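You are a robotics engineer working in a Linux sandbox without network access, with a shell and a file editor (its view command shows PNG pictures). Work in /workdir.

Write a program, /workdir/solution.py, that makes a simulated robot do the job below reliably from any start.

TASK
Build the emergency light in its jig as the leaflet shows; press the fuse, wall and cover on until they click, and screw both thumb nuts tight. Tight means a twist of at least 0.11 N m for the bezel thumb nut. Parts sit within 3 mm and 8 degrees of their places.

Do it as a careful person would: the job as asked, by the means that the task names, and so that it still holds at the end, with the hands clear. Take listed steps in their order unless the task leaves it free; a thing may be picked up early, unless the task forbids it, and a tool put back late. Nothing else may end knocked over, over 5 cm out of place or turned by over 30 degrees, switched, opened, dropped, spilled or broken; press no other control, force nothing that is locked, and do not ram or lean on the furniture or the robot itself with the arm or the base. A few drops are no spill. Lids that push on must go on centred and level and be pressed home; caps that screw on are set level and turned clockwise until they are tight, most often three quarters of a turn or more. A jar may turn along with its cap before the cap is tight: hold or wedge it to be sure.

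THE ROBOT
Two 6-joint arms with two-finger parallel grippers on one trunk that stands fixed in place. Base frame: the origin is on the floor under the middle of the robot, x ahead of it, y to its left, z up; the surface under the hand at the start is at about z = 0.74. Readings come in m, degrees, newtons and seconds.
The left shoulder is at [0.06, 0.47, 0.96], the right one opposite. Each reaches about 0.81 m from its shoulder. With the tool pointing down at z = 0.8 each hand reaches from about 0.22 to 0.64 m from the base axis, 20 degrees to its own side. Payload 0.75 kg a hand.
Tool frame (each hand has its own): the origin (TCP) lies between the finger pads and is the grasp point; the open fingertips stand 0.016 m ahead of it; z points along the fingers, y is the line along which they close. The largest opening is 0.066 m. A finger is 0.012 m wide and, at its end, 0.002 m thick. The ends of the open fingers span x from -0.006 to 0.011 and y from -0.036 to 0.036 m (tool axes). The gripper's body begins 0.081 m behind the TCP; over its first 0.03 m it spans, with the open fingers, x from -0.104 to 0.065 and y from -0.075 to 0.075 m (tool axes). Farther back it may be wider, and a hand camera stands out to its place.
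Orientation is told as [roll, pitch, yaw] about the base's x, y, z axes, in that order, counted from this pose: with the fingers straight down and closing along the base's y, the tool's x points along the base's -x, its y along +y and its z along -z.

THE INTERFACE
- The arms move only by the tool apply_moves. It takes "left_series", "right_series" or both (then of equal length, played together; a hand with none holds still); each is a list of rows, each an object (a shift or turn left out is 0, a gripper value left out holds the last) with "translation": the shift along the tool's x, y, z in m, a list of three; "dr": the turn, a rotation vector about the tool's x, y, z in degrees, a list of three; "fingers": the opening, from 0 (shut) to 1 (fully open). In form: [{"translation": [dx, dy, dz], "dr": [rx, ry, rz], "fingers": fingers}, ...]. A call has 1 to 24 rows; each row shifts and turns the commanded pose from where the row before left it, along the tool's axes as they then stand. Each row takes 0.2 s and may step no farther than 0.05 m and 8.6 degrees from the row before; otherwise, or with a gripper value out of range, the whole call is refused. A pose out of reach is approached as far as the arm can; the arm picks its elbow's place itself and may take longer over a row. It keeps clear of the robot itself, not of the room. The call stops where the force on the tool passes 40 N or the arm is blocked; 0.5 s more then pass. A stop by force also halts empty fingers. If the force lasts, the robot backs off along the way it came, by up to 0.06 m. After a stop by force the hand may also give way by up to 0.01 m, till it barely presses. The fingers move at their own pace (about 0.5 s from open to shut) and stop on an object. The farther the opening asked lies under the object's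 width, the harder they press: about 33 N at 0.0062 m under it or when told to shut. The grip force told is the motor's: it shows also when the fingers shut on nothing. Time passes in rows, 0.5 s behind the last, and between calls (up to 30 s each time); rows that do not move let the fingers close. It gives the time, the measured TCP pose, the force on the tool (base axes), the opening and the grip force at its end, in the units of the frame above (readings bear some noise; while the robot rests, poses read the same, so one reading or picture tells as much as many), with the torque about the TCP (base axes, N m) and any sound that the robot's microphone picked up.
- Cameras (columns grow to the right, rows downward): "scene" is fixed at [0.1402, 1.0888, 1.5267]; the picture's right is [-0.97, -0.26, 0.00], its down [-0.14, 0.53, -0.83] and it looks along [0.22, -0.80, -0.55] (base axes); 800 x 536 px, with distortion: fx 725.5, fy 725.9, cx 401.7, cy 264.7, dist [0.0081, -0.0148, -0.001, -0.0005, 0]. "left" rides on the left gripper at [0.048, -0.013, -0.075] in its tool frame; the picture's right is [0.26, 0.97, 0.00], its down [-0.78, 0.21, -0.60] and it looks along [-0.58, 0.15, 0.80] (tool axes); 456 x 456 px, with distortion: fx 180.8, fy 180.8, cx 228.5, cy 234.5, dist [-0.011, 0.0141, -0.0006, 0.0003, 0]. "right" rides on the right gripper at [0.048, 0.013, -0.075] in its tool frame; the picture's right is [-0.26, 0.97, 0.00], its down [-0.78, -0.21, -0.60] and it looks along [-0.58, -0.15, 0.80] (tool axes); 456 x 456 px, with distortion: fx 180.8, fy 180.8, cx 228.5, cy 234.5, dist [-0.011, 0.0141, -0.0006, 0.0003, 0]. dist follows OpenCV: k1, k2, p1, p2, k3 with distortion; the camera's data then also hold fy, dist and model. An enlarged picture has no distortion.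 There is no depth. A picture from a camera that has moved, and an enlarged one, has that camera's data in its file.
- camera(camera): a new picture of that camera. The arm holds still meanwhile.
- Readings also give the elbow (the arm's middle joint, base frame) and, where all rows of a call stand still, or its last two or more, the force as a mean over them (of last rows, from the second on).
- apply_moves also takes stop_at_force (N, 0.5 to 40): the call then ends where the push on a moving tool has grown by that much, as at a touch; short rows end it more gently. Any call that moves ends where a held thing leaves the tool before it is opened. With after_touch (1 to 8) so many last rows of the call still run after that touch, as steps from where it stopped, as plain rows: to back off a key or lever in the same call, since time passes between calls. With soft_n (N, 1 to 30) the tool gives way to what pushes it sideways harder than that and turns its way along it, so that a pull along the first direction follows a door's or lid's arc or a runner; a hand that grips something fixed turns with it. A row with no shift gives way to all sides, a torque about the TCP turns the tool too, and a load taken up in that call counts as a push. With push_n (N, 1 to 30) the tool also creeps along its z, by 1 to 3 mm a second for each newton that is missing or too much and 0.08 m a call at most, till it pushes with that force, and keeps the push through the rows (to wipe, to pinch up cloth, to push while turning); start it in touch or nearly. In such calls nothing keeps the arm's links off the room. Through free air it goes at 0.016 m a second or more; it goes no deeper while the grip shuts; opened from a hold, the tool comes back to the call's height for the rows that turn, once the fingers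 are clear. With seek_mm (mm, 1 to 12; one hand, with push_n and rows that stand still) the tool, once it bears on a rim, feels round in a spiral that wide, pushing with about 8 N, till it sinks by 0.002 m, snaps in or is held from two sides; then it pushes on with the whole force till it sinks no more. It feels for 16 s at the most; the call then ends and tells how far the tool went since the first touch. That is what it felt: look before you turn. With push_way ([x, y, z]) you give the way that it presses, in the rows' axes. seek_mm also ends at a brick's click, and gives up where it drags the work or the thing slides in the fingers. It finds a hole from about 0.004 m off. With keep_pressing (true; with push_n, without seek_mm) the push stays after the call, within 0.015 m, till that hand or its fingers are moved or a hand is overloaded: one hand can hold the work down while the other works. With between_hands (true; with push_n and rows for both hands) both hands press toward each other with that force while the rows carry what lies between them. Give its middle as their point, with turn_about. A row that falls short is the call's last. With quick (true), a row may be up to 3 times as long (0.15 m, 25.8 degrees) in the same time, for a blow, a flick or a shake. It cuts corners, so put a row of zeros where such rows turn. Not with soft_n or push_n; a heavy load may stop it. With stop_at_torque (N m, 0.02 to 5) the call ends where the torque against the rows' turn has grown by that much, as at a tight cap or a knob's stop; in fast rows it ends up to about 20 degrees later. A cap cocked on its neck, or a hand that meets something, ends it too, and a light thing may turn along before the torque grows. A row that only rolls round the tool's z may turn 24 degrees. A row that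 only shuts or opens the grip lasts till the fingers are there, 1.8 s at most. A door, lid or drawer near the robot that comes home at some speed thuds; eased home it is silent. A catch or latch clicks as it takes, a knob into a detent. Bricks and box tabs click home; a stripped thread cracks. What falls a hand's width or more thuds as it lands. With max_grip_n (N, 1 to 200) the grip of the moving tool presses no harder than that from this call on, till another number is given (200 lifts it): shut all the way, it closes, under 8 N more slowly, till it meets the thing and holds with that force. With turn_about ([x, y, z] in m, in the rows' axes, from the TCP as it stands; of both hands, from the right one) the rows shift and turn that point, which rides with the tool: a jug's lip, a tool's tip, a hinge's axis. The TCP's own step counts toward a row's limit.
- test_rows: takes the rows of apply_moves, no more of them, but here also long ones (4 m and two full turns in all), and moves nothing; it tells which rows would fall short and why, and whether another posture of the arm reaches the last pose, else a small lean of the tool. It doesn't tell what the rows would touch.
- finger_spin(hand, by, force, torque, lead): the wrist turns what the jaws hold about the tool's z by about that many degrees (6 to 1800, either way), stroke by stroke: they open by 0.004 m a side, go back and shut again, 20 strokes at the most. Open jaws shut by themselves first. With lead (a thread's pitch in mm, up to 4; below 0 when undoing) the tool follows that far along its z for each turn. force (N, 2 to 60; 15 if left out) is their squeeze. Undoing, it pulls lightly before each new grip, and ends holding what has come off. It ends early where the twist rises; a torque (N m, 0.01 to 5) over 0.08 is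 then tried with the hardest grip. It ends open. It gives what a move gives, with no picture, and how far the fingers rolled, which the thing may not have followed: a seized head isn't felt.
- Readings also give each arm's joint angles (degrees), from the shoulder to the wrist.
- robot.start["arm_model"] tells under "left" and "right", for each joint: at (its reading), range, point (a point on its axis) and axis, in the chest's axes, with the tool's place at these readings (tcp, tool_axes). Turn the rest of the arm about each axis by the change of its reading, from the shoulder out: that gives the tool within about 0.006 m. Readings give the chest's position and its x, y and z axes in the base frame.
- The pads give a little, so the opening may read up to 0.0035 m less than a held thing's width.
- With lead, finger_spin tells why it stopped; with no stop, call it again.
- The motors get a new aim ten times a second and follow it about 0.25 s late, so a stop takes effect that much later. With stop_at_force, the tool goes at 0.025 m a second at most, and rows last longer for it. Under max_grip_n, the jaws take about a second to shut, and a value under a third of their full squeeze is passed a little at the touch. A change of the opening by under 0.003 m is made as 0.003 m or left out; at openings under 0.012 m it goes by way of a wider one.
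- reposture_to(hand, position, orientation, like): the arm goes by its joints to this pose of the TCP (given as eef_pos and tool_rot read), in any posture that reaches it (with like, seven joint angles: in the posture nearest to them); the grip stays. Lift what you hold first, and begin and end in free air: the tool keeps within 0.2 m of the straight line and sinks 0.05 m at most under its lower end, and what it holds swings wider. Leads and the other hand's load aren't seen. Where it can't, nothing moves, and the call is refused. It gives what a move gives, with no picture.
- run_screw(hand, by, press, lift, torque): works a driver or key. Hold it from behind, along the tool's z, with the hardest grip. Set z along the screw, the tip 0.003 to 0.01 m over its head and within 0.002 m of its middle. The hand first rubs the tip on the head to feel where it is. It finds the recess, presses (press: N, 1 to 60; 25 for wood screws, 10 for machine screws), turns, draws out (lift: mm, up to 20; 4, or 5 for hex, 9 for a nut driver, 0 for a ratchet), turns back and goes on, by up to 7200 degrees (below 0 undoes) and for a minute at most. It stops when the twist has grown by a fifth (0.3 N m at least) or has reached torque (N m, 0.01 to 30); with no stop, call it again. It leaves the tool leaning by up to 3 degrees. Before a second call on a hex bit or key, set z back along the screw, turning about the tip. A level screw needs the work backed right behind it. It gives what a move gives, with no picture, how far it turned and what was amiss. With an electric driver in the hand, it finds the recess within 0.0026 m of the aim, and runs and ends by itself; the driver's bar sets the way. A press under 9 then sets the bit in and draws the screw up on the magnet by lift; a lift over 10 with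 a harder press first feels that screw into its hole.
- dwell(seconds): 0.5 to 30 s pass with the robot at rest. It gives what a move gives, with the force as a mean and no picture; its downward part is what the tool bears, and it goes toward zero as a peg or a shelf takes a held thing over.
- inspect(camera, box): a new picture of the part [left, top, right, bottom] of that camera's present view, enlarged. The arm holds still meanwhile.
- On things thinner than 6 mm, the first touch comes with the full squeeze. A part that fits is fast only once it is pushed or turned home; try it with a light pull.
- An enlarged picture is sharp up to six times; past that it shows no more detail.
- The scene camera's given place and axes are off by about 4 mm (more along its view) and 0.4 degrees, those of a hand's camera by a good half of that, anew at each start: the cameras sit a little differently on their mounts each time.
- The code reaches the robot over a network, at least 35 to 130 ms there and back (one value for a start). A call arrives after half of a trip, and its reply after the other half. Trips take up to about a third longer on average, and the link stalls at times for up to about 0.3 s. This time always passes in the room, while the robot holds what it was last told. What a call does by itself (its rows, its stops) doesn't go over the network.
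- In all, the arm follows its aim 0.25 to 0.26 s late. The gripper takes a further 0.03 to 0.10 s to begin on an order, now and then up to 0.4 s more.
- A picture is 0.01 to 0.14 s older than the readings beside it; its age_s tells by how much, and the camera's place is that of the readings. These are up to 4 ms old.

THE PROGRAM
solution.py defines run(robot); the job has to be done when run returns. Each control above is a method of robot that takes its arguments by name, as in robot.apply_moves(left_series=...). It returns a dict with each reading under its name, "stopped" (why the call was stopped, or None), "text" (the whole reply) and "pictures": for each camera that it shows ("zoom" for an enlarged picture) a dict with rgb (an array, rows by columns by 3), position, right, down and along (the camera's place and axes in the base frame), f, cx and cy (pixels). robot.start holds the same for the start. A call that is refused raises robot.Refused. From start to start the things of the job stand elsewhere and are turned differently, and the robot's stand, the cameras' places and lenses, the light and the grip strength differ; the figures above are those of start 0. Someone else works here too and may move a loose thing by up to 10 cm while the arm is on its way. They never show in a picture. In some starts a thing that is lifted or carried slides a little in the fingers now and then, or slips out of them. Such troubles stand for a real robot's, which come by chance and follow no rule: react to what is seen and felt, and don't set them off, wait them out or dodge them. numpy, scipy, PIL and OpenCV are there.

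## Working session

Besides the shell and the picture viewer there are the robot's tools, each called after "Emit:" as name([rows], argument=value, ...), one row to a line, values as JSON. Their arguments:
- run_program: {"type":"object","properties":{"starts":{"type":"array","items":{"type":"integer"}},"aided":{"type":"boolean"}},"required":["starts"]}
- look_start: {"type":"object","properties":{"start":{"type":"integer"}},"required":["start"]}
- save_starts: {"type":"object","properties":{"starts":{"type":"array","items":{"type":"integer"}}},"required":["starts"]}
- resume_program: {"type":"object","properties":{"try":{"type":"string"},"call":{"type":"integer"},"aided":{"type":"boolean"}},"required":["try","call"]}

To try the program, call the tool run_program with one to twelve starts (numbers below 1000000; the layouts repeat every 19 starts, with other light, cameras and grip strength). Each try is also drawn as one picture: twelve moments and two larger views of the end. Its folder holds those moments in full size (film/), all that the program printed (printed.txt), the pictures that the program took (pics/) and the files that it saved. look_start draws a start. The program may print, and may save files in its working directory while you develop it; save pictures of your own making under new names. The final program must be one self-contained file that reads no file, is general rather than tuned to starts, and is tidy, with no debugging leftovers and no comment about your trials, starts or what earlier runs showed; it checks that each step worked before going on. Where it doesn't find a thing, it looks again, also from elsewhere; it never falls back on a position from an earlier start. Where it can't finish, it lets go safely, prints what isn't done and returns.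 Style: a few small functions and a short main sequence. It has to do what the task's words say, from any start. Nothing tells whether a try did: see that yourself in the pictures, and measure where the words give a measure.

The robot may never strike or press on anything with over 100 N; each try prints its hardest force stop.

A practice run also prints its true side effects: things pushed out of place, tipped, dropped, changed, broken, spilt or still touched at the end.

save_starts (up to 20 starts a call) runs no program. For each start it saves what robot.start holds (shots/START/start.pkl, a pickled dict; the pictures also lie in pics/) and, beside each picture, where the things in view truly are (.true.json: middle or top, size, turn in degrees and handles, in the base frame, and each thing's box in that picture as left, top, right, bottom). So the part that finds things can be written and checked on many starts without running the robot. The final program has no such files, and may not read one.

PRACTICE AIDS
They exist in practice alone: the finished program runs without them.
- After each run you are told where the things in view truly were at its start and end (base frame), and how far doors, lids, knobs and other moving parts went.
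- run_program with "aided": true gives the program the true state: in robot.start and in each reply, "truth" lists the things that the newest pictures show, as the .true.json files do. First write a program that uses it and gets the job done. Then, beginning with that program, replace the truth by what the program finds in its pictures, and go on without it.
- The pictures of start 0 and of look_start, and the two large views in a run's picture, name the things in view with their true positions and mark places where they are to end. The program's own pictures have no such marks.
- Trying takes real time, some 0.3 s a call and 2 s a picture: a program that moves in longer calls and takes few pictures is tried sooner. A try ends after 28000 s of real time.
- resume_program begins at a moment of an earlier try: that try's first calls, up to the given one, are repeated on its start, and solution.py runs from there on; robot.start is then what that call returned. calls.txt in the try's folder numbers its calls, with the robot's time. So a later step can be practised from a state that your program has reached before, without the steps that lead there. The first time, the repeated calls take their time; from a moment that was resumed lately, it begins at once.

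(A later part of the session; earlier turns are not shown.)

```bash
cd /workdir && cat src/d_chain.py src/e_arm.py
```

```text
# ---------------------------------------------------------------- the arms

DOWN = np.diag([-1., 1., -1.])
WRIST, REACH = 199.7, 594.


def tool(x, y, z, yaw=0., lean=0.):
    """A tool pose; a positive lean tips the fingers away from the hand's camera."""
    return pose(x, y, z, rot=Rotation.from_euler('yz', [-lean, yaw], degrees=True).as_matrix() @ DOWN)


class Chain:
    """An arm's kinematics, from its model."""

    def __init__(self, model, chest):
        used = [k for k, axis in enumerate(model['axis']) if any(axis)]
        self.used, self.at = used, np.array(model['at'])[used]
        self.axes, self.points = unit(np.array(model['axis'])[used]), (np.array(model['point'])[used] + chest) * 1000
        self.limits = np.array(model['range'])[used]
        axes = Rotation.from_matrix(np.transpose(model['tool_axes'])).as_matrix()
        self.tcp = pose(*(np.add(model['tcp'], chest) * 1000), rot=axes)
        self.shoulder = self.points[1]

    def forward(self, q):
        """The tool's pose, and its twist (tool axes) for a degree of each joint."""
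        T, axes, points = np.eye(4), [], []
        for R, axis, point in zip(Rotation.from_rotvec(self.axes * (q - self.at)[:, None], degrees=True).as_matrix(),
                                  self.axes, self.points):
            axes.append(T[:3, :3] @ axis)
            points.append(moved(T, point))
            T = T @ pose(*(point - R @ point), rot=R)
        T = T @ self.tcp
        return T, np.c_[np.radians(np.cross(axes, T[:3, 3] - points)) @ T[:3, :3], axes @ T[:3, :3]].T

    def inverse(self, goal, q):
        for _ in range(30):
            T, J = self.forward(q)
            step = np.linalg.solve(J.T @ J + 1e-4 * np.eye(6), J.T @ untwist(inv(T) @ goal))
            q = q + step * min(1, 20 / (abs(step).max() + 1e-9))
            if abs(step).max() < 1e-3:
                break
        return q

    def bearing(self, point):
        return np.degrees(np.arctan2(point[1] - self.shoulder[1], point[0] - self.shoulder[0]))

    def posture(self, T):
        """The joint angles for a tool pose, with the elbow up and the forearm not rolled over."""
        bearing, side = self.bearing(moved(T, [0, 0, -WRIST])), self.axes[0, 2]
        return self.inverse(T, np.array([side * bearing, 30, 80, 0, 70, side * wrap(bearing - yaw_of(T @ pose(rot=DOWN)))]))

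    def stretch(self, T):
        return norm(moved(T, [0, 0, -WRIST]) - self.shoulder)

    def within_reach(self, T):
        """The pose, drawn toward the shoulder as far as it has to be."""
        wrist = moved(T, [0, 0, -WRIST]) - self.shoulder
        beyond = norm(wrist[:2]) - np.sqrt(max(REACH ** 2 - wrist[2] ** 2, 0))
        return pose(*(-max(beyond, 0) * unit(wrist[:2]))) @ T


PINCH = pose(3.3, 0, 16)


def finger_shape(gap):
    """Both fingers (tool axes); only the edges that run to the tips are fitted."""
    def finger(side):
        def ring(x0, x1, inner, outer):
            y0, y1 = sorted([side * (gap / 2 + inner), side * (gap / 2 + outer)])
            return np.array([[x1, y1], [x0, y1], [x0, y0], [x1, y0]])
        waist = ring(-19.4, 17.7, 4.9, 24)
        end = loft([(waist, -34), (ring(-1.8, 8.4, 0.1, 0.2), np.array([16, 15.2, 15.2, 16]))])
        long = end.edges[..., 2].max(1) > 0
        root = loft([(None, -85), (ring(-20, 24, 7, 32), -85), (ring(-26, 27, 7, 30), -61), (ring(-24, 30, 6, 29), -52),
                     (ring(-22, 28, 5.5, 28), -43), (waist, -34)])
        return Shape(end.tris, end.edges[long], end.normals[long]) + root.hiding_only()
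    return finger(1) + finger(-1)


@lru_cache(64)
def hand_points(gap):
    """Points on the outside of the fingers, and on the underside of the gripper's body and camera (tool axes)."""
    fingers = [(x, side * (gap / 2 + y * max(2.5, min(0.48 * up, 28))), 16 - up)
               for up in (0, 2, 4, 7, 10, 14, 18, 23, 28, 34, 41, 50, 60, 72) for side in (-1, 1) for y in (0.2, 0.6, 1)
               for x in np.linspace(-2.3 - 0.35 * up, 8.9 + 0.25 * up, 5)]
    back = [(x, y, -81) for x in np.linspace(-104, 65, 18) for y in np.linspace(-75, 75, 16)]
    back += [(x, y, -70) for x in (33, 48, 63) for y in (-28, -14, 0, 14, 28)]
    return np.array(fingers), np.array(back, float)


def calibrate(arms):
    """Sets each arm's reading errors and camera mount, and the places of the things, so that all sightings agree."""
    things = list(dict.fromkeys(thing for arm in arms for _, thing, _ in arm.sightings))

    def unpack(x):
        places = x[12 * len(arms):].reshape(-1, 3)
        return (zip(arms, x[:12 * len(arms)].reshape(-1, 12)),
                {thing: pose(a, b, thing.level, yaw) for thing, (a, b, yaw) in zip(things, places)})

    def errors(x):
        (owns, places), out = unpack(x), []
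        for arm, own in owns:
            mount = arm.told_mount @ twist(own[6:])
            out += [inv(arm.chain.forward(q + own[:6])[0] @ mount @ seen.pose) @ places[thing]
                    for q, thing, seen in arm.sightings]
            out += [inv(mount @ seen.pose) for seen in arm.finger_fits]
        out = np.array(out)
        return np.c_[out[:, :3, 3], Rotation.from_matrix(out[:, :3, :3]).as_rotvec(degrees=True)]

    x = np.r_[np.ravel([np.r_[arm.offsets, untwist(inv(arm.told_mount) @ arm.mount)] for arm in arms]),
              np.ravel([(*thing.pose[:2, 3], yaw_of(thing.pose)) for thing in things])]
    prior = np.r_[np.tile([2, 1, 1, 4, 2, 4, 2, 2, 4, 0.3, 0.3, 0.3], len(arms)) ** -2., np.zeros(3 * len(things))]
    weights = np.array([inv(inv(seen.weight + 1e-3 * np.eye(6)) + spread(0.25, 0.1))
                        for arm in arms for seen in [s for _, _, s in arm.sightings] + arm.finger_fits])
    for sweep in range(8):
        e = errors(x)
        if sweep < 2:
            J = np.stack([(errors(x + 1e-3 * d) - e) / 1e-3 for d in np.eye(len(x))], 2)
        misfit = np.einsum('ki,kij,kj->k', e, weights, e) * (sweep > 1)
        w = weights / (1 + misfit / max(15, 2 * np.median(misfit)))[:, None, None]
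        x -= np.linalg.solve(np.diag(prior) + np.einsum('kia,kij,kjb->ab', J, w, J),
                             prior * x + np.einsum('kia,kij,kj->a', J, w, e))
    owns, places = unpack(x)
    for arm, own in owns:
        arm.offsets, arm.mount = own[:6], arm.told_mount @ twist(own[6:])
    for thing in things:
        thing.pose = places[thing]
    log('calibrate', [arm.offsets for arm in arms], misfit.round().astype(int))  #DEV


class Mishap(Exception):
    """Something did not go as planned."""


def camera_pose(picture):
    axes = Rotation.from_matrix(np.c_[picture['right'], picture['down'], picture['along']]).as_matrix()
    return pose(*np.multiply(picture['position'], 1000), rot=axes)


def eased(count):
    pace = np.r_[0.5, np.ones(max(count - 3, 0)), 0.5, 0.15]
    return np.cumsum(pace) / pace.sum()


JERK = np.array([0.04, 0.08, 0.3, 0.2, 0.18, 0.2])
STIFFNESS = np.array([100, 300, 300, 90, 115, 9])
SOME_JOINTS = list(np.ndindex(*[2] * 6))[1:]


class Arm:
    """One arm: where its hand truly is, and moves that allow for the friction in its joints."""

    def __init__(self, robot, side):
        self.robot, self.side, self.lens = robot, side, robot.start['pictures'][side]
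        self.chain = Chain(robot.start['arm_model'][side], robot.start['chest position'])
        self.offsets, self.sightings, self.finger_fits, self.held, self.clicks = np.zeros(6), [], [], None, 0
        self.note(robot.start)
        self.mount = self.told_mount = inv(self.chain.forward(self.q)[0]) @ camera_pose(self.lens)
        self.lose_aim()

    def note(self, reply):
        turn = Rotation.from_euler('xyz', reply[self.side + '_tool_rot'], degrees=True).as_matrix() @ DOWN
        read = pose(*np.multiply(reply[self.side + '_eef_pos'], 1000), rot=turn)
        self.q = self.chain.inverse(read, np.array(reply[self.side + '_joint angles'])[self.chain.used])
        self.gap, self.reply = 1000 * reply[self.side + '_finger_gap'], reply

    @property
    def tcp(self):
        return self.chain.forward(self.q + self.offsets)[0]

    @property
    def rest(self):
        """The true joint angles that the arm would come to if it touched nothing."""
        return self.aim - self.sag - self.slack + self.offsets

    def lose_aim(self):
        """After a stop, the commanded pose is known only roughly."""
        self.aim, self.sag, self.slack, self.adrift = self.q.copy(), np.zeros(6), np.zeros(6), True

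    def regain_aim(self):
        """Commands the present pose outright; for free air."""
        if self.adrift:
            T = self.chain.forward(self.q)[0]
            turn = Rotation.from_matrix(T[:3, :3] @ DOWN).as_euler('xyz', degrees=True)
            self.aim, self.slack, self.adrift = self.q.copy(), np.zeros(6), False
            self.note(self.robot.reposture_to(hand=self.side, position=(T[:3, 3] / 1000).tolist(), orientation=turn.tolist(),
                                              like=list(self.reply[self.side + '_joint angles'])))

    def play(self):
        """How far each joint's aim runs ahead before the joint follows; the shoulder's grows with its load."""
        reach = norm((moved(self.tcp, [0, 0, -WRIST / 2]) - self.chain.shoulder)[:2])
        return np.array([0.09, 0.13 + reach / 820, 0.2, 0.18, 0.18, 0.2])

    def send(self, rows, **options):
        reply = self.robot.apply_moves(**{self.side + '_series': rows}, **options)
        self.note(reply)
        self.clicks += any(sound in str(reply.get('heard')) for sound in ('snap', 'click'))
        if reply['stopped'] or 'out of reach' in reply['text']:
            self.lose_aim()
            raise Mishap(f"the {self.side} arm stopped: {reply['stopped'] or 'out of reach'}")

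    def command(self, aims, opening=None):
        """Sends the motors' aims, one to a row."""
        path = [self.aim]
        for aim in aims:
            step = untwist(inv(self.chain.forward(path[-1])[0]) @ self.chain.forward(aim)[0])
            path += list(np.linspace(path[-1], aim, 2 + int(max(norm(step[:3]) / 48, norm(step[3:]) / 8.3)))[1:])
        poses, self.aim = [self.chain.forward(q)[0] for q in path], path[-1]
        steps = [untwist(inv(A) @ B) for A, B in zip(poses, poses[1:])]
        rows = [{'translation': (v[:3] / 1000).tolist(), 'dr': v[3:].tolist()} for v in steps]
        if opening is not None:
            rows[0]['fingers'] = min(opening / 66, 1.)
        for first in range(0, len(rows), 24):
            self.send(rows[first:first + 24])

    def follow(self, path, opening=None, touching=False):
        """Runs through the given true joint angles. Unless it is touching something, the arm shows how much it sags."""
        if not touching:
            self.sag = self.aim - self.q - self.slack
        play, last, aims = self.play(), self.rest, []
        for q in path:
            moving = abs(q - last) > 0.02
            self.slack, last = np.where(moving, play * np.sign(q - last), self.slack), np.where(moving, q, last)
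            aims.append(last - self.offsets + self.sag + self.slack)
        self.command(aims, opening)

    def trace(self, poses, opening=None, touching=False):
        path = [self.q + self.offsets]
        for T in poses:
            path.append(self.chain.inverse(self.chain.within_reach(T), path[-1]))
        self.follow(path[1:], opening, touching)

    def line(self, goal, pace=22., opening=None, touching=False):
        """Moves the tool straight, by pace millimetres a row."""
        start = self.chain.forward(self.rest)[0] if touching else self.tcp
        way = gap_between(start, goal)
        rows = 2 + int(np.ceil(max(norm(way[:3]) / pace, norm(way[3:]) / 5)))
        self.trace([pose(*(start[:3, 3] + t * way[:3]), rot=twist(t * way)[:3, :3] @ start[:3, :3]) for t in eased(rows)],
                   opening, touching)

    def wiggle(self, goal, drop, radius, turns=2, touching=False):
        """Comes down to the goal in small circles, so that a part finds its lead-in and does not wedge."""
        t = np.arange(1, 8 * turns + 1) / (8 * turns)
        around = radius * np.minimum(1, 4 - 4 * t) * np.exp(2j * np.pi * turns * t)
        heights = drop * np.maximum(0, 1 - 1.5 * t)
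        self.trace([pose(c.real, c.imag, z) @ goal for c, z in zip(around, heights)], touching=touching)

    def press(self, force, tip):
        """Presses straight down with the point tip (tool axes), by the give of each joint from where it stands."""
        torque = np.degrees(self.motions(tip)[1][2]) * -force / 1000
        self.slack = self.play() * np.clip(torque / 0.3, -1, 1)
        aim = self.q + self.sag + self.slack + np.degrees(torque / STIFFNESS)
        self.command([self.aim + t * (aim - self.aim) for t in (0.4, 0.8, 1)])

    def swing(self, goal, opening=None):
        """Moves each joint evenly to its angle for the goal."""
        ends = np.array([self.q + self.offsets, self.chain.posture(goal)])
        poses = [self.chain.forward(q)[0] for q in np.linspace(*ends, 11)]
        steps = np.array([gap_between(A, B) for A, B in zip(poses, poses[1:])])
        rows = 10 * max(norm(steps[:, :3], axis=1).max() / 45, norm(steps[:, 3:], axis=1).max() / 7.8)
        legs = 1 + int(rows / 21)
        stops = np.linspace(*ends, legs + 1)
        for a, b in zip(stops, stops[1:]):
            self.follow([a + t * (b - a) for t in eased(3 + int(rows / legs))], opening)

    def motions(self, tip):
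        """The pose of the point tip (tool axes), and its shift and turn (base axes) for a degree of each joint."""
        T, J = self.chain.forward(self.q + self.offsets)
        return T @ pose(*tip), np.r_[T[:3, :3] @ (J[:3] + np.radians(np.cross(J[3:].T, tip)).T), T[:3, :3] @ J[3:]]

    def settle(self, goal, tip, within, height=2.5, size=30., tries=2):
        """Brings the point tip (tool axes) to its place. Joints slip by jerks, so as few as will do are moved."""
        for k in range(tries + 1):
            here, J = self.motions(tip)
            W = np.diag([1, 1, within / height] + [np.radians(size)] * 3)
            miss, J = W @ gap_between(here, goal @ pose(*tip)), W @ J
            log('   settle', miss, gap_between(here, goal @ pose(*tip))[2:])  #DEV
            if k == tries or (norm(miss[:2]) < within and norm(miss[2:]) < 1.3 * within):
                return
            steps = [np.linalg.lstsq(J * used, miss, rcond=None)[0] for used in SOME_JOINTS]
            step = min(steps, key=lambda step: norm(np.r_[J @ step - miss, norm(J, axis=0) * JERK * (abs(step) > 1e-6)]))
            self.follow([self.q + self.offsets + step * t for t in (0.8, 1)])

    def grip(self, opening, **options):
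        self.send([{'fingers': min(opening / 66, 1.)}], **options)

    def zoom(self, box):
        picture = self.robot.inspect(camera=self.side, box=[int(v) for v in box])['pictures']['zoom']
        self.q = self.chain.inverse(camera_pose(picture) @ inv(self.told_mount), self.q)
        return View(picture, self.tcp @ self.mount, finger_shape(self.gap).at(inv(self.mount)))

    def look(self, points, margin=8.):
        """An enlarged view of the points and the margin around them."""
        P = moved(inv(self.tcp @ self.mount), points)
        depth = np.maximum(P[:, 2:], 30)
        uv = P[:, :2] / depth * self.lens['f'] + (self.lens['cx'], self.lens['cy'])
        low, high = (uv - margin * self.lens['f'] / depth).min(0), (uv + margin * self.lens['f'] / depth).max(0)
        size = np.clip((high - low).max(), 76, 260)
        corner = np.clip((low + high - size) / 2, 0, 455 - size)
        return self.zoom(np.r_[corner, corner + size])

    def viewpoint(self, point, distance, turn=0., lean=0.):
        """A tool pose from which the camera has the point in the clear part of its view."""
        bearing = self.chain.bearing(point)
        for tip in range(0, 70, 2):
            R = pose(yaw=bearing) @ twist([0, 0, 0, 0, -tip, 0]) @ tool(0, 0, 0, turn, lean)
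            T = pose(*(point - moved(R, self.told_mount[:3, 3] + (0, 0, distance)))) @ R
            if self.chain.stretch(T) < REACH - 20:
                break
        return T
```

```bash
cd /workdir && cat src/f_bench.py src/g_plan.py
```

```text
# ---------------------------------------------------------------- what stands where

TRAY = TABLE + 4
LOOK_NOISE = spread(0.4, 0.15)
MARGINS = (8, 4, 2, 1)


class Thing:
    """A part or fixture: its pose with the doubt in it and, while it is held, its pose in the tool's axes."""

    def __init__(self, name):
        self.name, self.kind = name, KINDS[name.split()[-1]]
        self.shape, self.corners = self.kind.shape, self.kind.shape.corners()
        self.pose = self.cov = self.in_hand = self.level = None
        self.built = name == 'jig'

    def lies_at(self, T, level=None, doubt=1.5):
        """Notes that it stands upright near T, on the given level or on an unknown one."""
        self.pose, self.level = pose(*T[:2, 3], level or T[2, 3], yaw_of(T)), level
        self.cov = spread([doubt, doubt, 0.3 if level else 2], [0.2, 0.2, doubt * 50 / max(20, self.corners[:, 0].max())])

    def points(self):
        return moved(self.pose, self.corners)

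    def observe(self, view, others, doubt=LOOK_NOISE, needed=0.4):
        """Corrects the pose by a view; tells how well the shape was met."""
        seen = fit(view, self.shape, self.pose, self.cov + doubt, others)
        record(self.name, view, self.shape, self.pose, seen, others)  #DEV
        if seen.match >= needed:
            self.pose, self.cov = seen.pose, inv(inv(self.cov + doubt) + seen.weight)
        return seen.match


class Relief:
    """The height over the bench of some things at their poses, grown by each of the margins."""

    def __init__(self, poses):
        top = np.full(np.ptp(BENCH, axis=0).astype(int)[::-1], TABLE - 3, np.float32)
        faces = [face for thing, T in poses.items()
                 for face in moved(T, thing.shape.tris if len(thing.shape.tris) else [thing.corners])]
        for face in sorted(faces, key=lambda face: face[:, 2].max()):
            outline = cv2.convexHull((4 * (face[:, :2] - BENCH[0])).astype(np.int32))
            cv2.fillConvexPoly(top, outline, float(face[:, 2].max()), cv2.LINE_8, 2)
        self.grown = {m: cv2.dilate(top, cv2.getStructuringElement(cv2.MORPH_ELLIPSE, (2 * m + 1,) * 2)) for m in MARGINS}

    def headroom(self, points, margin):
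        """How far the points could sink before one comes down on something within the margin."""
        top = self.grown[margin]
        i, j = np.clip((points[:, :2] - BENCH[0]).round().astype(int), 0, np.array(top.shape[::-1]) - 1).T
        return (points[:, 2] - top[j, i]).min()

    def margin(self, points):
        return next((m for m in MARGINS if self.headroom(points, m) > m / 2), 0)


class Bench:
    """Both arms, and all that they have found."""

    def __init__(self, robot):
        self.arms = [Arm(robot, 'left'), Arm(robot, 'right')]
        self.things = {name: Thing(name) for name in ['jig', 'leaflet', 'nests', *STEPS]}

    def known(self, *but):
        return [thing for thing in self.things.values() if thing.pose is not None and thing not in but]

    def seat(self, part):
        """Where a part is to end, by the pose of what it goes on."""
        base = self.things[STEPS[part].base]
        return (base.pose if base.built else self.seat(base.name)) @ STEPS[part].seat

    def relief(self, but, built=()):
        """The bench without one thing, as it will be when the named parts are built in too."""
        poses = {thing: self.seat(thing.name) if thing.name in built else thing.pose for thing in self.known(but)}
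        return Relief(poses)

    def around(self, *things):
        """The shapes that may hide the given things."""
        near = [t for t in self.known(*things) if norm((t.pose - things[0].pose)[:2, 3]) < 170 and t.name != 'leaflet']
        return sum((t.shape.at(t.pose).hiding_only() for t in near), NOTHING)

    def travel(self, arm, goal, opening=None):
        """Takes the hand up, across and down to the goal, clear of all things, after the other hand has made way."""
        for other in self.arms:
            if other is not arm and norm((other.tcp - parking(other))[:3, 3]) > 60:
                self.cross(other, parking(other))
        self.cross(arm, goal, opening)

    def cross(self, arm, goal, opening=None):
        relief, start = self.relief(arm.held), arm.tcp
        points = np.vstack(hand_points(max(arm.gap, opening or 0)))
        if arm.held:
            points = np.r_[points, moved(arm.held.in_hand, arm.held.corners)]
        floor = TABLE + (30 if len(self.known()) > 3 else 130)
        for height in np.arange(min(start[2, 3], goal[2, 3]), 1200, 15):
            ends = [arm.chain.within_reach(raised(T, max(height - T[2, 3], 0))) for T in (start, goal)]
            path = np.linspace(arm.chain.inverse(ends[0], arm.q + arm.offsets), arm.chain.posture(ends[1]), 25)
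            swept = np.vstack([moved(arm.chain.forward(q)[0], points) for q in path])
            if relief.headroom(swept, 8) > 22 and swept[:, 2].min() > floor:
                break
        if ends[0][2, 3] > start[2, 3] + 2:
            arm.line(ends[0], 30)
        arm.regain_aim()
        arm.swing(ends[1], opening)
        if ends[1][2, 3] > goal[2, 3] + 2:
            arm.line(goal, 30)

    def view_of(self, arm, point, distance, turn=0., lean=0.):
        self.travel(arm, arm.viewpoint(np.array(point, float), distance, turn, lean), 66)

    def survey(self, arm, spots):
        """Views of the bench around the spots, each with the joint angles that it was taken at."""
        views = []
        for x, y in spots:
            self.view_of(arm, (x, y, TRAY), 290, -0.8 * arm.chain.bearing((x, y)))
            for box in ([48, 10, 238, 200], [218, 10, 408, 200]):
                views.append((arm.zoom(box), arm, arm.q))
        return views


def parking(arm):
    return tool(300, np.sign(arm.chain.shoulder[1]) * 420, 980)


# ---------------------------------------------------------------- finding things

def best_views(views, T, count=2):
    """The views that have the pose T nearest to their middle."""
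    def offside(view):
        return abs(view.pixels(moved(inv(view.camera) @ T, [0, 0, 10])) - view.size / 2).max()
    return sorted((view for view in views if offside(view) < 225), key=offside)[:count]


def locate(bench, survey, thing, yaws=None, needed=0.42):
    """Finds a thing in the survey, and takes its edges out of it."""
    def trial(score, T):
        thing.lies_at(T, doubt=2.5)
        matches = [thing.observe(view, bench.around(thing), spread(1, 0.3)) for view in best_views(survey.views, T)]
        return max(matches, default=0), score, thing.pose, thing.cov

    found = survey.search(thing.shape, yaws or (0, 1 if thing.kind.period == ROUND else thing.kind.period), 3)
    trials = [trial(score, T) for score, T in found]
    log('locate', thing.name, [(round(float(m), 2), round(float(s), 2), *T[:3, 3].round().tolist()) for m, s, T, _ in trials])  #DEV
    match, _, thing.pose, thing.cov = max(trials, key=lambda t: t[0] + t[1])
    if match < needed:
        thing.pose = None
    else:
        survey.erase(thing.points())
    return thing.pose is not None


def sight(arm, q, view, thing, doubt, others=NOTHING):
    """Fits a thing in a view and keeps that for the calibration."""
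    seen = fit(view, thing.shape, thing.pose, doubt, others)
    record('sight ' + thing.name, view, thing.shape, thing.pose, seen, others)  #DEV
    if seen.match > 0.42 and seen.points > 60:
        arm.sightings.append((q, thing, seen._replace(pose=inv(view.camera) @ seen.pose)))


def find_jig(bench, arm, spots):
    """The jig's pose as the arm sees it before its readings are corrected."""
    jig = bench.things['jig']
    for x, y in spots:
        bench.view_of(arm, (x, y, TRAY), 330)
        view = arm.zoom([88, 0, 368, 280])
        fits = [fit(view, jig.shape, T @ pose(yaw=turn), spread([5, 5, 12], 4))
                for _, T in Survey([view]).search(jig.shape, (0, 180), 2) for turn in (0, 180)]
        log('jig', [round(float(f.match), 2) for f in fits])  #DEV
        seen = max(fits, key=lambda f: f.match)
        if seen.match > 0.52:
            arm.sightings.append((arm.q, jig, seen._replace(pose=inv(view.camera) @ seen.pose)))
            return seen.pose
    raise Mishap('the jig is not to be seen')


def learn_arms(bench):
    """Finds the jig, and from several views of it and of the fingers the errors in each arm's readings."""
    jig = bench.things['jig']
    spots = [(x, y) for y in (-30, -170, 110) for x in (490, 390, 590)]
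    for count, arm in enumerate(bench.arms, 1):
        jig.lies_at(find_jig(bench, arm, spots), TABLE)
        for opening in (16, 66):
            arm.grip(opening)
            view = arm.zoom([128, 130, 328, 330])
            view.camera, view.fingers = np.eye(4), NOTHING
            arm.finger_fits.append(fit(view, finger_shape(arm.gap), inv(arm.told_mount), spread(2.5, 0.3)))
        for distance, turn, lean in [(260, 0, 0), (300, 0, -10), (220, -70, 0), (170, 0, 30), (200, 70, 0), (200, 130, 0)]:
            calibrate(bench.arms[:count])
            bench.view_of(arm, jig.pose[:3, 3] + (0, 0, 12), distance, turn, lean)
            view = arm.look(jig.points(), 20)
            sight(arm, arm.q, view, jig, spread(4, 1.5))
        calibrate(bench.arms[:count])
        spots.insert(0, jig.pose[:2, 3])


def find_kit(bench, survey):
    """Finds the tray of small parts by the pattern that they stand in."""
    things, nests, yaw = {name: bench.things[name] for name in KIT}, bench.things['nests'], yaw_of(bench.things['jig'].pose)
    pattern = sum((things[name].shape.at(pose(x, y)) for name, (x, y, _) in KIT.items()), NOTHING)
    for yaws in ((yaw - 25, yaw + 25), (yaw + 25, yaw + 335)):
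        for _, T in survey.search(pattern + nests.shape, yaws, 4, fine=True):
            fits = [fit(view, pattern, T, spread([3, 3, 2], [0.4, 0.4, 1.5])) for view in best_views(survey.views, T, 3)]
            seen = max(fits, key=lambda f: f.match * min(f.points, 500), default=None)
            log('kit', [(round(float(f.match), 2), f.points) for f in fits], T[:3, 3], yaw_of(T))  #DEV
            if seen and seen.match > 0.38:
                nests.lies_at(seen.pose, TRAY)
                for name, (x, y, _) in KIT.items():
                    things[name].lies_at(nests.pose @ pose(x, y), TRAY)
                    survey.erase(things[name].points())
                return


def find_leaflet(bench, views):
    """Finds the leaflet, which stands behind the jig, by its lower edge."""
    leaflet, jig = bench.things['leaflet'], bench.things['jig'].pose
    behind = Survey(views, jig[:2, 3] + np.array([[-100, -450], [400, 450]]))
    found = behind.search(leaflet.shape, (yaw_of(jig) - 21, yaw_of(jig) + 21), 12)
    log('leaflet', [(round(float(s), 2), *(inv(jig) @ T)[:2, 3].round().tolist(), round(yaw_of(T))) for s, T in found])  #DEV
    leaflet.lies_at(next((T for _, T in found if 130 < (inv(jig) @ T)[1, 3] < 280), jig @ pose(0, 150)), TABLE)


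def take_stock(bench):
    """Looks the bench over for all the parts."""
    shots = []
    for arm, (inner, outer) in zip(bench.arms[::-1], [(-130, -360), (100, 310)]):
        shots += bench.survey(arm, [(620, inner), (470, inner), (320, inner), (320, outer), (470, outer), (620, outer)])
    checkpoint('shots', bench, shots)  #DEV
    sort_out(bench, shots)


def sort_out(bench, shots):
    things, views = bench.things, [view for view, _, _ in shots]
    survey = Survey(views)
    survey.erase(things['jig'].points())
    for name in ('chassis', 'wall', 'cover'):
        locate(bench, survey, things[name])
    find_kit(bench, survey)
    for thing in bench.known(things['jig'], things['nests']):
        thing.level = TRAY
        for view, arm, q in shots:
            if best_views([view], thing.pose):
                sight(arm, q, view, thing, spread(2, [0.3, 0.3, 1]), bench.around(thing))
    calibrate(bench.arms)
    for view, arm, q in shots:
        view.camera = arm.chain.forward(q + arm.offsets)[0] @ arm.mount
    find_leaflet(bench, views)
    survey = Survey(views)
    for thing in bench.known():
        thing.lies_at(thing.pose, thing.level)
        survey.erase(thing.points())
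    for name in ('sink', 'bezel', 'left cup', 'right cup', 'left led', 'right led', 'lens'):
        locate(bench, survey, things[name])


# ---------------------------------------------------------------- choosing arm and grasp

Grasp = namedtuple('Grasp', 'tool width cost')
Move = namedtuple('Move', 'cost arm grasp ends')
NO_MOVE = Move(np.inf, None, None, ())
DETOUR = 10


def opening_for(grasp):
    return min(max(grasp.width + 8, 13), 66)


def grasps(thing, holds):
    """The tool poses (part's axes) that hold the part and keep it off the gripper's body and camera."""
    for x, y, z, turn, width, cost in holds:
        for flip in (0,) if thing.kind.period == ROUND else (0, 180):
            for lean in range(-30, 51, 5):
                G = tool(x, y, z + 5 * np.sin(np.radians(abs(lean))), turn + flip, lean) @ inv(PINCH)
                P = moved(inv(G), thing.corners)
                if P[:, 2].min() > -76 and norm(P - (48, 0, -75), axis=1).min() > 24:
                    yield Grasp(G, width, cost + ((lean - 10) / 20) ** 2)


def all_moves(bench, thing, holds=None):
    return sorted((Move(grasp.cost, arm, grasp, ()) for arm in bench.arms for grasp in grasps(thing, holds or thing.kind.holds)),
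                  key=lambda move: move.cost)


def strain(arm, T, opening, rise, relief):
    """How awkward it is for the arm to come down to T from that much higher."""
    stretch = max(arm.chain.stretch(T), arm.chain.stretch(raised(T, rise)))
    if stretch > REACH:
        return np.inf
    fingers, back = (relief.margin(moved(T, points)) for points in hand_points(opening))
    if not fingers or back < 4:
        return np.inf
    q = arm.chain.posture(T)
    spare = np.minimum(q - arm.offsets - arm.chain.limits[:, 0], arm.chain.limits[:, 1] - q + arm.offsets)
    if (spare < (10, 2, 10, 70, 10, 10)).any() or q[4] < 18:
        return np.inf
    return max(stretch - 565, 0) / 15 + 5 / fingers ** 1.5 + 3 * (back < 8) + (q[5] / 130) ** 2 + 3 / spare[1]


def extended(moves, thing, T, rise, relief, only_best=False):
    """The moves, cheapest first, each with one more end: the part at T or turned so that it looks the same."""
    found = [NO_MOVE]
    for move in moves:
        if move.cost >= (min(m.cost for m in found) if only_best else np.inf):
            break
        ends = [T @ pose(yaw=turn) for turn in range(0, 360, thing.kind.period)]
        costs = [strain(move.arm, end @ move.grasp.tool, opening_for(move.grasp), rise, relief) for end in ends]
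        found.append(move._replace(cost=move.cost + min(costs), ends=move.ends + (ends[np.argmin(costs)],)))
    return sorted(found, key=lambda move: move.cost)


def fetching_cost(bench, thing, relief):
    return extended(all_moves(bench, thing), thing, thing.pose, 20, relief, True)[0].cost


def free_places(bench, thing):
    """Bare places between the arms where the part could be put down, those nearest to both first."""
    views = bench.survey(bench.arms[0], [(350, 70)]) + bench.survey(bench.arms[1], [(350, -70)])
    room = Survey([view for view, _, _ in views]).room()
    low, high = thing.corners.min(0), thing.corners.max(0)
    foot = np.mgrid[low[0]:high[0]:9j, low[1]:high[1]:5j, 0:1].reshape(3, -1).T
    shoulders = np.array([arm.chain.shoulder[:2] for arm in bench.arms])
    for x, y in sorted(np.mgrid[280:480:12, -200:201:12].reshape(2, -1).T, key=lambda p: norm(p - shoulders, axis=1).max()):
        for yaw in range(0, thing.kind.period, 30):
            P = moved(pose(x, y, 0, yaw), foot)
            if P[:, 0].min() > 275 and room[tuple((P[:, :2] - BENCH[0]).astype(int).T[::-1])].min() > 12:
                yield pose(x, y, TABLE + 2, yaw)


def plan(bench, thing):
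    """The next move of a part: straight to its seat, or to a place from where it can be brought there when it is due."""
    now, due = bench.relief(thing), bench.relief(thing, list(STEPS)[:list(STEPS).index(thing.name)])
    moves = all_moves(bench, thing)
    seating = extended(moves, thing, bench.seat(thing.name), STEPS[thing.name].drop + 10, due)
    direct = extended(seating, thing, thing.pose, 20, due, True)[0]
    best, price = direct._replace(ends=direct.ends[::-1]), direct.cost - DETOUR
    if price > seating[0].cost:
        fetching = extended(moves, thing, thing.pose, 20, now)
        places = list(free_places(bench, thing))
        for place in places[::1 + len(places) // 80]:
            first = extended(fetching, thing, place, 20, now, True)[0]
            second = extended(seating, thing, place, 20, due, True)[0] if first.cost < price else NO_MOVE
            if first.cost + second.cost < price:
                best, price = first, first.cost + second.cost
    if best.arm is None:
        raise Mishap(f'no arm can bring the {thing.name} to its place')
    log('PLAN', thing.name, best.arm.side, 'cost %.1f' % best.cost, 'direct %.1f' % direct.cost, 'lean', round(np.degrees(np.arcsin(-best.grasp.tool[2, 0]))),  #DEV
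        'grasp', (best.grasp.tool @ PINCH)[:3, 3], round(yaw_of(best.grasp.tool @ pose(rot=DOWN))), 'to', best.ends[1][:3, 3], round(yaw_of(best.ends[1])),  #DEV
        'stretch', [round(best.arm.chain.stretch(e @ best.grasp.tool)) for e in best.ends],  #DEV
        'room', [[due.margin(moved(e @ best.grasp.tool, p)) for p in hand_points(opening_for(best.grasp))] for e in best.ends])  #DEV
    return best


def in_the_shade(bench, part):
    """The loose parts that the hands could hardly reach once this one is built in."""
    near = [t for t in bench.known(bench.things[part])
            if t.name in STEPS and not t.built and norm((t.pose - bench.seat(part))[:2, 3]) < 260]
    return [t for t in near
            if fetching_cost(bench, t, bench.relief(t, [part])) > fetching_cost(bench, t, bench.relief(t)) + DETOUR]
```

```bash
cd /workdir && cat src/h_work.py dev/harness.py dev/exp11.py dev/exp12.py dev/mk.sh dev/l.sh dev/v.py
```

```text
# ---------------------------------------------------------------- looking at the work

FRAME = ('jig', 'chassis', 'wall', 'cover', 'sink')
FIRM_HOLD = spread([0.5, 0.25, 0.5], [0.7, 1, 0.7])
LOOSE_HOLD = spread([3, 0.5, 4], [2, 6, 2])


def look_at(bench, arm, thing, doubt=0.):
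    """Looks whether a thing lies where it is thought to, and notes just where."""
    view = arm.look(thing.points(), 8 + 2 * doubt)
    return thing.observe(view, bench.around(thing), LOOK_NOISE + spread([doubt, doubt, 0], [0, 0, doubt])) >= 0.4


def look_at_work(bench, arm, points, afresh=False):
    """A view of the points, by which the jig with all that is built in it is put right for this arm's posture."""
    view, jig = arm.look(points, 25 if afresh else 12), bench.things['jig']
    built = [thing for thing in bench.known() if thing.built]
    shape = sum(((t.shape if t.name in FRAME else t.shape.hiding_only()).at(inv(jig.pose) @ t.pose) for t in built), NOTHING)
    held = arm.held.shape.at(arm.tcp @ arm.held.in_hand) if arm.held else NOTHING
    guess = pose(*jig.pose[:2, 3], TABLE, yaw_of(jig.pose)) if afresh else jig.pose
    doubt = spread([2.5, 2.5, 1.2], [0.3, 0.3, 1]) if afresh else spread([0.7, 0.7, 0.5], [0.15, 0.15, 0.4])
    seen = fit(view, shape, guess, carried(doubt, inv(guess) @ pose(*np.mean(points, 0))), held)
    record('work', view, shape, guess, seen, held)  #DEV
    if seen.match > 0.3:
        shift = seen.pose @ inv(jig.pose)
        for thing in built:
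            thing.pose = shift @ thing.pose
    return view


def look_at_held(bench, arm, view):
    """Corrects where the part sits in the fingers, be it where it was or slid a little."""
    thing = arm.held
    thing.pose, frame = arm.tcp @ thing.in_hand, inv(thing.in_hand) @ PINCH
    fits = [fit(view, thing.shape, thing.pose, carried(cov, frame), bench.around(thing)) for cov in (FIRM_HOLD, LOOSE_HOLD)]
    seen = fits[int(fits[1].match > fits[0].match + 0.06)]
    record('held ' + thing.name, view, thing.shape, thing.pose, seen, bench.around(thing))  #DEV
    log('   held', [round(float(f.match), 2) for f in fits], untwist(inv(thing.pose) @ fits[1].pose))  #DEV
    if seen.match > 0.3:
        thing.pose, thing.in_hand = seen.pose, inv(arm.tcp) @ seen.pose


def look_at_seated(bench, arm, thing):
    """Notes how a part sits that has just been let go; tells how far its foot is off the seat."""
    thing.built = False
    view = look_at_work(bench, arm, thing.points())
    seat, others = bench.seat(thing.name), bench.around(thing)
    turn = pose(yaw=round(yaw_of(inv(seat) @ thing.pose) / thing.kind.period) * thing.kind.period)
    fits = [fit(view, thing.shape, seat, spread([0.4, 0.4, 0.5], 0.7), others),
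            fit(view, thing.shape, raised(seat, 3), spread([0.5, 0.5, 4], 1.5), others),
            fit(view, thing.shape, thing.pose @ inv(turn), spread(1.5, 3), others)]
    seen = max(fits, key=lambda f: f.match + 0.05 * (f is fits[0]))
    record('seated ' + thing.name, view, thing.shape, seat, seen, others)  #DEV
    log('   seated', [(round(float(f.match), 2), untwist(inv(seat) @ f.pose)) for f in fits], truth_of(thing), truth_of(bench.things['chassis']))  #DEV
    thing.pose, thing.cov, thing.built = seen.pose, spread(0.5, 0.7), True
    foot = thing.corners[thing.corners[:, 2] < 1]
    return abs(moved(inv(seat) @ thing.pose, foot)[:, 2]).max() if seen.match > 0.3 else np.inf


# ---------------------------------------------------------------- picking up and putting down

def pick(bench, thing, move):
    arm, grasp, tip = move.arm, move.grasp, PINCH[:3, 3]
    thing.pose = move.ends[0]
    depth = thing.corners[:, 2].max() - (grasp.tool @ PINCH)[2, 3]

    def hold(height=0.):
        return raised(thing.pose @ grasp.tool, height)

    bench.travel(arm, hold(depth + 40), 66)
    if not look_at(bench, arm, thing, 3):
        raise Mishap(f'the {thing.name} is not where it was')
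    arm.line(hold(min(depth, 20) + 8), opening=opening_for(grasp))
    look_at(bench, arm, thing)
    arm.settle(hold(min(depth, 20) + 6), tip, 1.2, 4)
    arm.line(hold(0.5), 10)
    arm.settle(hold(), tip, 0.9, 1.2, tries=3)
    look_at(bench, arm, thing)
    slip = untwist(inv(arm.tcp @ PINCH) @ hold() @ PINCH)
    arm.grip(0)
    log('  gripped', thing.name, 'gap %.1f' % arm.gap, 'width', grasp.width, 'slip', slip, arm.reply[arm.side + '_grip_force'])  #DEV
    if not -4.5 < arm.gap - grasp.width < 2.5:
        raise Mishap(f'the fingers missed the {thing.name}')
    thing.in_hand = PINCH @ twist(slip * [1, 0, 1, 0, 1, 0]) @ inv(grasp.tool @ PINCH)
    arm.held, thing.built = thing, False


def let_go(arm, grasp):
    thing, arm.held = arm.held, None
    arm.press(0, PINCH[:3, 3])
    thing.pose = arm.tcp @ thing.in_hand
    arm.grip(opening_for(grasp))
    arm.line(raised(arm.tcp, 35), 12, touching=True)


def set_down(bench, move):
    arm, thing, place = move.arm, move.arm.held, move.ends[1]
    bench.travel(arm, raised(place, 25) @ inv(thing.in_hand))
    look_at_held(bench, arm, arm.look(moved(arm.tcp @ thing.in_hand, thing.corners)))
    arm.line(raised(place, 9) @ inv(thing.in_hand))
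    arm.settle(raised(place, 8) @ inv(thing.in_hand), thing.in_hand[:3, 3], 2, 5, 80)
    arm.line(raised(place, -6) @ inv(thing.in_hand), 4)
    let_go(arm, move.grasp)
    thing.lies_at(thing.pose)
    if not look_at(bench, arm, thing, 1):
        raise Mishap(f'the {thing.name} did not stay where it was put')


def insert(bench, move):
    """Brings the held part down into its seat; where it lands on a rim, it is lifted and aimed anew."""
    arm, thing = move.arm, move.arm.held
    step, size = STEPS[thing.name], max(thing.corners[:, 0].max(), 20)
    turn = pose(yaw=yaw_of(inv(bench.seat(thing.name)) @ move.ends[1]))

    def goal(height):
        return raised(bench.seat(thing.name) @ turn, height) @ inv(thing.in_hand)

    def height():
        log('    at', gap_between(bench.seat(thing.name) @ turn, arm.tcp @ thing.in_hand), arm.reply[arm.side + '_ft_force'])  #DEV
        return (arm.tcp @ thing.in_hand - bench.seat(thing.name))[2, 3]

    def look(afresh=False):
        mouth = moved(raised(bench.seat(thing.name), step.entry), thing.corners * [1, 1, 0])
        look_at_held(bench, arm, look_at_work(bench, arm, np.r_[moved(arm.tcp @ thing.in_hand, thing.corners), mouth], afresh))

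    bench.travel(arm, goal(step.drop + 22))
    look(afresh=True)
    if step.drop > step.entry + 5:
        arm.line(goal(step.drop + 6))
        arm.settle(goal(step.drop + 5), thing.in_hand[:3, 3], 1.2, 4, size)
    inward = pose(*0.7 * unit((arm.chain.shoulder - arm.tcp[:3, 3])[:2]))
    for attempt in range(8):
        arm.line(goal(step.entry + 7), 10, touching=attempt > 0)
        look()
        arm.settle(goal(step.entry + 4), thing.in_hand[:3, 3], 1.1, 3, size, 1)
        arm.wiggle(inward @ goal(step.entry - 6), 8, 1.3 + 0.15 * attempt)
        if height() < step.entry - (1.3 if thing.name in PRESSES else 2.5):
            break
    else:
        raise Mishap(f'the {thing.name} does not go in')
    if height() > 1:
        arm.wiggle(goal(-4), step.entry - 1, 0.5, 1 + (step.entry > 12), touching=True)
    for force in (5, 8):
        if height() > 1.5:
            arm.press(force, PINCH[:3, 3])
    log('  INSERT', thing.name, height(), 'attempt', attempt)  #DEV
    look()


def press_home(bench, thing):
    """Presses on the middle of a part, harder and harder, until it clicks."""
    move = extended(all_moves(bench, thing, PRESSES[thing.name]), thing, thing.pose, 20, bench.relief(thing), True)[0]
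    if move.arm is None:
        raise Mishap(f'no arm can press the {thing.name}')
    arm, tip, spot = move.arm, PINCH[:3, 3], inv(thing.pose) @ move.ends[0] @ move.grasp.tool
    bench.travel(arm, raised(thing.pose @ spot, 25), move.grasp.width)
    look_at_work(bench, arm, thing.points(), afresh=True)
    arm.line(raised(thing.pose @ spot, 10))
    arm.settle(raised(thing.pose @ spot, 9), tip, 1.2, 3)
    arm.line(raised(thing.pose @ spot, -4), 4)
    clicks = arm.clicks
    for force in (8, 13, 18, 22, 26, 29, 29):
        if arm.clicks == clicks:
            arm.press(force, tip)
            log('    press', force, gap_between(thing.pose @ spot @ PINCH, arm.tcp @ PINCH), arm.reply[arm.side + '_ft_force'], arm.gap)  #DEV
    arm.line(raised(arm.tcp, 30), 12, touching=True)
    return arm


def move_nearer(bench, thing, move):
    pick(bench, thing, move)
    set_down(bench, move)


def fit_part(bench, part):
    thing = bench.things[part]
    move = plan(bench, thing)
    if norm((move.ends[1] - bench.seat(part))[:3, 3]) > 1:
        move_nearer(bench, thing, move)
    for other in in_the_shade(bench, part):
        move_nearer(bench, other, plan(bench, other))
    move = plan(bench, thing)
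    pick(bench, thing, move)
    checkpoint('held ' + part, bench)  #DEV
    insert(bench, move)
    let_go(move.arm, move.grasp)
    off = look_at_seated(bench, move.arm, thing)
    if part in PRESSES:
        arm = press_home(bench, thing)
        off = look_at_seated(bench, arm, thing)
    log('RESULT', part, 'off %.1f' % off)  #DEV


# ================================================================ DEV HARNESS
import pickle, time, signal, traceback, sys, os, json
np.set_printoptions(precision=2, suppress=True, linewidth=220)
LOG = open('log.txt', 'a')
SPY = None
RECORDS = []


def log(*a):
    print('[%d %.0f]' % (SPY.n, SPY.clock) if SPY else '', *a, file=LOG, flush=True)


def record(name, view, shape, before, seen, others):
    if name.startswith('sight') and not os.environ.get('ALLREC'):
        return
    d = untwist(inv(before) @ seen.pose)
    k = len(RECORDS)
    RECORDS.append(name)
    log('  fit#%d %s m=%.2f n=%d d=%s' % (k, name, seen.match, seen.points, d))
    os.makedirs('fits', exist_ok=True)
    to = inv(view.camera)
    P, _ = edge_points(view, shape, to @ seen.pose, others.at(to))
    with open('fits/%04d.pkl' % k, 'wb') as f:
        pickle.dump(dict(name=name, n=SPY.n if SPY else 0, jpg=cv2.imencode('.jpg', view.rgb, [1, 93])[1], f=view.f, centre=view.centre,
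                         camera=view.camera, before=before, pose=seen.pose, match=seen.match,
                         uv=view.pixels(moved(to @ seen.pose, P)).astype(np.float32), gap=getattr(view, 'gap', None),
                         mount=getattr(view, 'mount', None), scene=getattr(view, 'scene', None)), f)


def checkpoint(tag, bench, shots=None):
    arms = [dict({k: v for k, v in vars(a).items() if k not in ('robot', 'chain', 'sightings', 'finger_fits', 'held', 'reply', 'lens')},
                 held=a.held and a.held.name, chain=vars(a.chain), lens={k: v for k, v in a.lens.items() if k != 'rgb'},
                 reply={k: v for k, v in a.reply.items() if k != 'pictures'},
                 sightings=[(q, t.name, tuple(s)) for q, t, s in a.sightings], finger_fits=[tuple(s) for s in a.finger_fits]) for a in bench.arms]
    things = {n: {k: v for k, v in vars(t).items() if k not in ('kind', 'shape', 'corners')} for n, t in bench.things.items()}
    sh = [(dict(rgb=v.rgb, f=v.f, cx=v.centre[0], cy=v.centre[1]), v.camera, vars(v.fingers), bench.arms.index(a), q) for v, a, q in shots or []]
    things['$'] = {k: v for k, v in vars(bench).items() if k not in ('arms', 'things')}
    pickle.dump((arms, things, sh, SPY.n, dict(SPY.truth)), open('ck_%s.pkl' % tag.replace(' ', '_'), 'wb'))
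    log('CHECKPOINT', tag, 'call', SPY.n)


def restore(path, robot):
    arms, things, sh, n, truth = pickle.load(open(path, 'rb'))
    b = Bench.__new__(Bench)
    b.things, b.arms = {}, []
    vars(b).update(things.pop('$', {}))
    for name, d in things.items():
        b.things[name] = Thing(name)
        vars(b.things[name]).update(d)
    for d in arms:
        a = Arm.__new__(Arm)
        vars(a).update(dict(clicks=0, sag=np.zeros(6)), **d)
        a.robot, a.held, a.chain = robot, d['held'] and b.things[d['held']], Chain.__new__(Chain)
        vars(a.chain).update(d['chain'])
        a.sightings, a.finger_fits = [(q, b.things[t], Fit(*s)) for q, t, s in d['sightings']], [Fit(*s) for s in d['finger_fits']]
        b.arms.append(a)
    if robot:
        robot.n, robot.truth = n, truth
    return b, [(View(p, c, Shape(**f)), b.arms[i], q) for p, c, f, i, q in sh], truth


TRUE = {'chassis': 'light chassis', 'sink': 'heat sink', 'lens': 'lamp lens', 'cup': 'reflector cup', 'led': 'led module', 'bezel': 'lens bezel',
        'red contact': 'red battery contact', 'black contact': 'black battery contact', 'relay': 'changeover relay', 'board': 'charger board',
        'capacitor': 'capacitor', 'switch': 'switch panel', 'socket': 'socket panel', 'wall': 'housing wall', 'cover': 'lamp cover', 'fuse': 'fuse', 'nut': 'nut', 'jig': 'jig'}


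def truth_of(thing):
    key = TRUE.get(thing.name) or TRUE[thing.name.split()[-1]]
    c = [t for t in SPY.last.get('truth') or [] if key in t['name']]
    if c:
        t = min(c, key=lambda t: norm(np.array(t['centre'][:2]) * 1000 - thing.pose[:2, 3]))
        return np.array(t['centre']) * 1000, 'yaw', t['yaw'], 'tilt', t.get('tilt'), t['foot_top_z']


class Timeout(BaseException):
    pass


def _alarm(*a):
    raise Timeout()


class Spy:
    def __init__(s, robot):
        s.r, s.n, s.start, s.Refused, s.t0, s.truth, s.clock, s.last = robot, 0, robot.start, robot.Refused, time.time(), {}, 0, robot.start
        s.see(robot.start)

    def see(s, r):
        for t in r.get('truth') or []:
            s.truth[(t['name'], tuple(t['centre']))] = dict(t, call=s.n)

    def __getattr__(s, name):
        if name.startswith('__'):
        f = getattr(s.r, name)

        def call(**k):
            if time.time() - s.t0 > LIMIT:
                raise Timeout()
            s.n += 1
            r = f(**k)
            s.clock = r.get('clock', s.clock)
            s.last = r
            s.see(r)
            extra = [l for l in r['text'].split('\n') if not l.startswith(('clock', 'left_', 'right_', 'chest', 'left joints', 'right joints', 'truth', 'stops so far'))]
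            if (extra and name != 'inspect') or r.get('heard'):
                log('TEXT', name, extra, repr(r.get('heard')))
            return r
        return call


_run = globals().get('run')


def run(robot):
    global SPY
    signal.signal(signal.SIGALRM, _alarm)
    signal.alarm(LIMIT + 60)
    SPY = spy = Spy(robot)
    try:
        dev_run(spy)
    except Timeout:
        print('WATCHDOG')
        traceback.print_exc(file=LOG)
    except Exception:
        traceback.print_exc(file=LOG)
        print(traceback.format_exc()[-400:])
    signal.alarm(0)
    LOG.flush()
    print('END calls', spy.n, 'clock', spy.clock, 'real', round(time.time() - spy.t0), 'cpu', round(time.process_time()))
LIMIT=2400
import re,glob
def rundir(s): return '/workdir/runs/%s_start%d'%('013' if 1<=s<=9 else '014',s)
def dev_run(robot):
    s=int(re.search(r'start(\d+)',os.getcwd()).group(1))
    run,first=FROM
    bench,_,_=restore(rundir(s)+'/ck_stock.pkl' if not run else '/workdir/runs/%s_start%d/ck_%s.pkl'%(run,s,first.replace(' ','_')),robot)
    for part in list(STEPS)[list(STEPS).index(first):18]:
        checkpoint(part,bench)
        fit_part(bench,part)
    checkpoint('nuts',bench)
FROM=('023','wall')
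LIMIT=400
def dev_run(robot):
    bench,_,_=restore('/workdir/runs/024_start0/ck_socket.pkl',robot)
    thing=bench.things['wall'];arm=bench.arms[0]
    log(arm.reply['left_eef_pos'],robot.start['left_eef_pos'],arm.reply['clock'],robot.start['clock'],robot.start.get('heard'))
    look_at_seated(bench,arm,thing)
#!/bin/bash
# mk.sh experiment.py : builds a dev solution.py
cd /workdir; cat src/*.py dev/harness.py $1 > solution.py; python -c "import ast;ast.parse(open('solution.py').read())"
#!/bin/bash
# l.sh run from to [extra grep -v]
grep -v "CHECKPOINT\|${4:-fit#\|settle}" /workdir/runs/$1/log.txt | sed 's/array(//g; s/  */ /g' | uniq | cut -c1-260 | awk -F'[][ ]' -v a=$2 -v b=$3 '$2>=a && $2<=b'
import sys
exec(open('/workdir/dev/lib2.py').read())
run=sys.argv[1];ks=[int(k) for k in sys.argv[2].split(',')];size=int(sys.argv[3]) if len(sys.argv)>3 else 380
grid([fitpic(run,abs(k),size,dots=k>0) for k in ks],int(sys.argv[4]) if len(sys.argv)>4 else 3)
```

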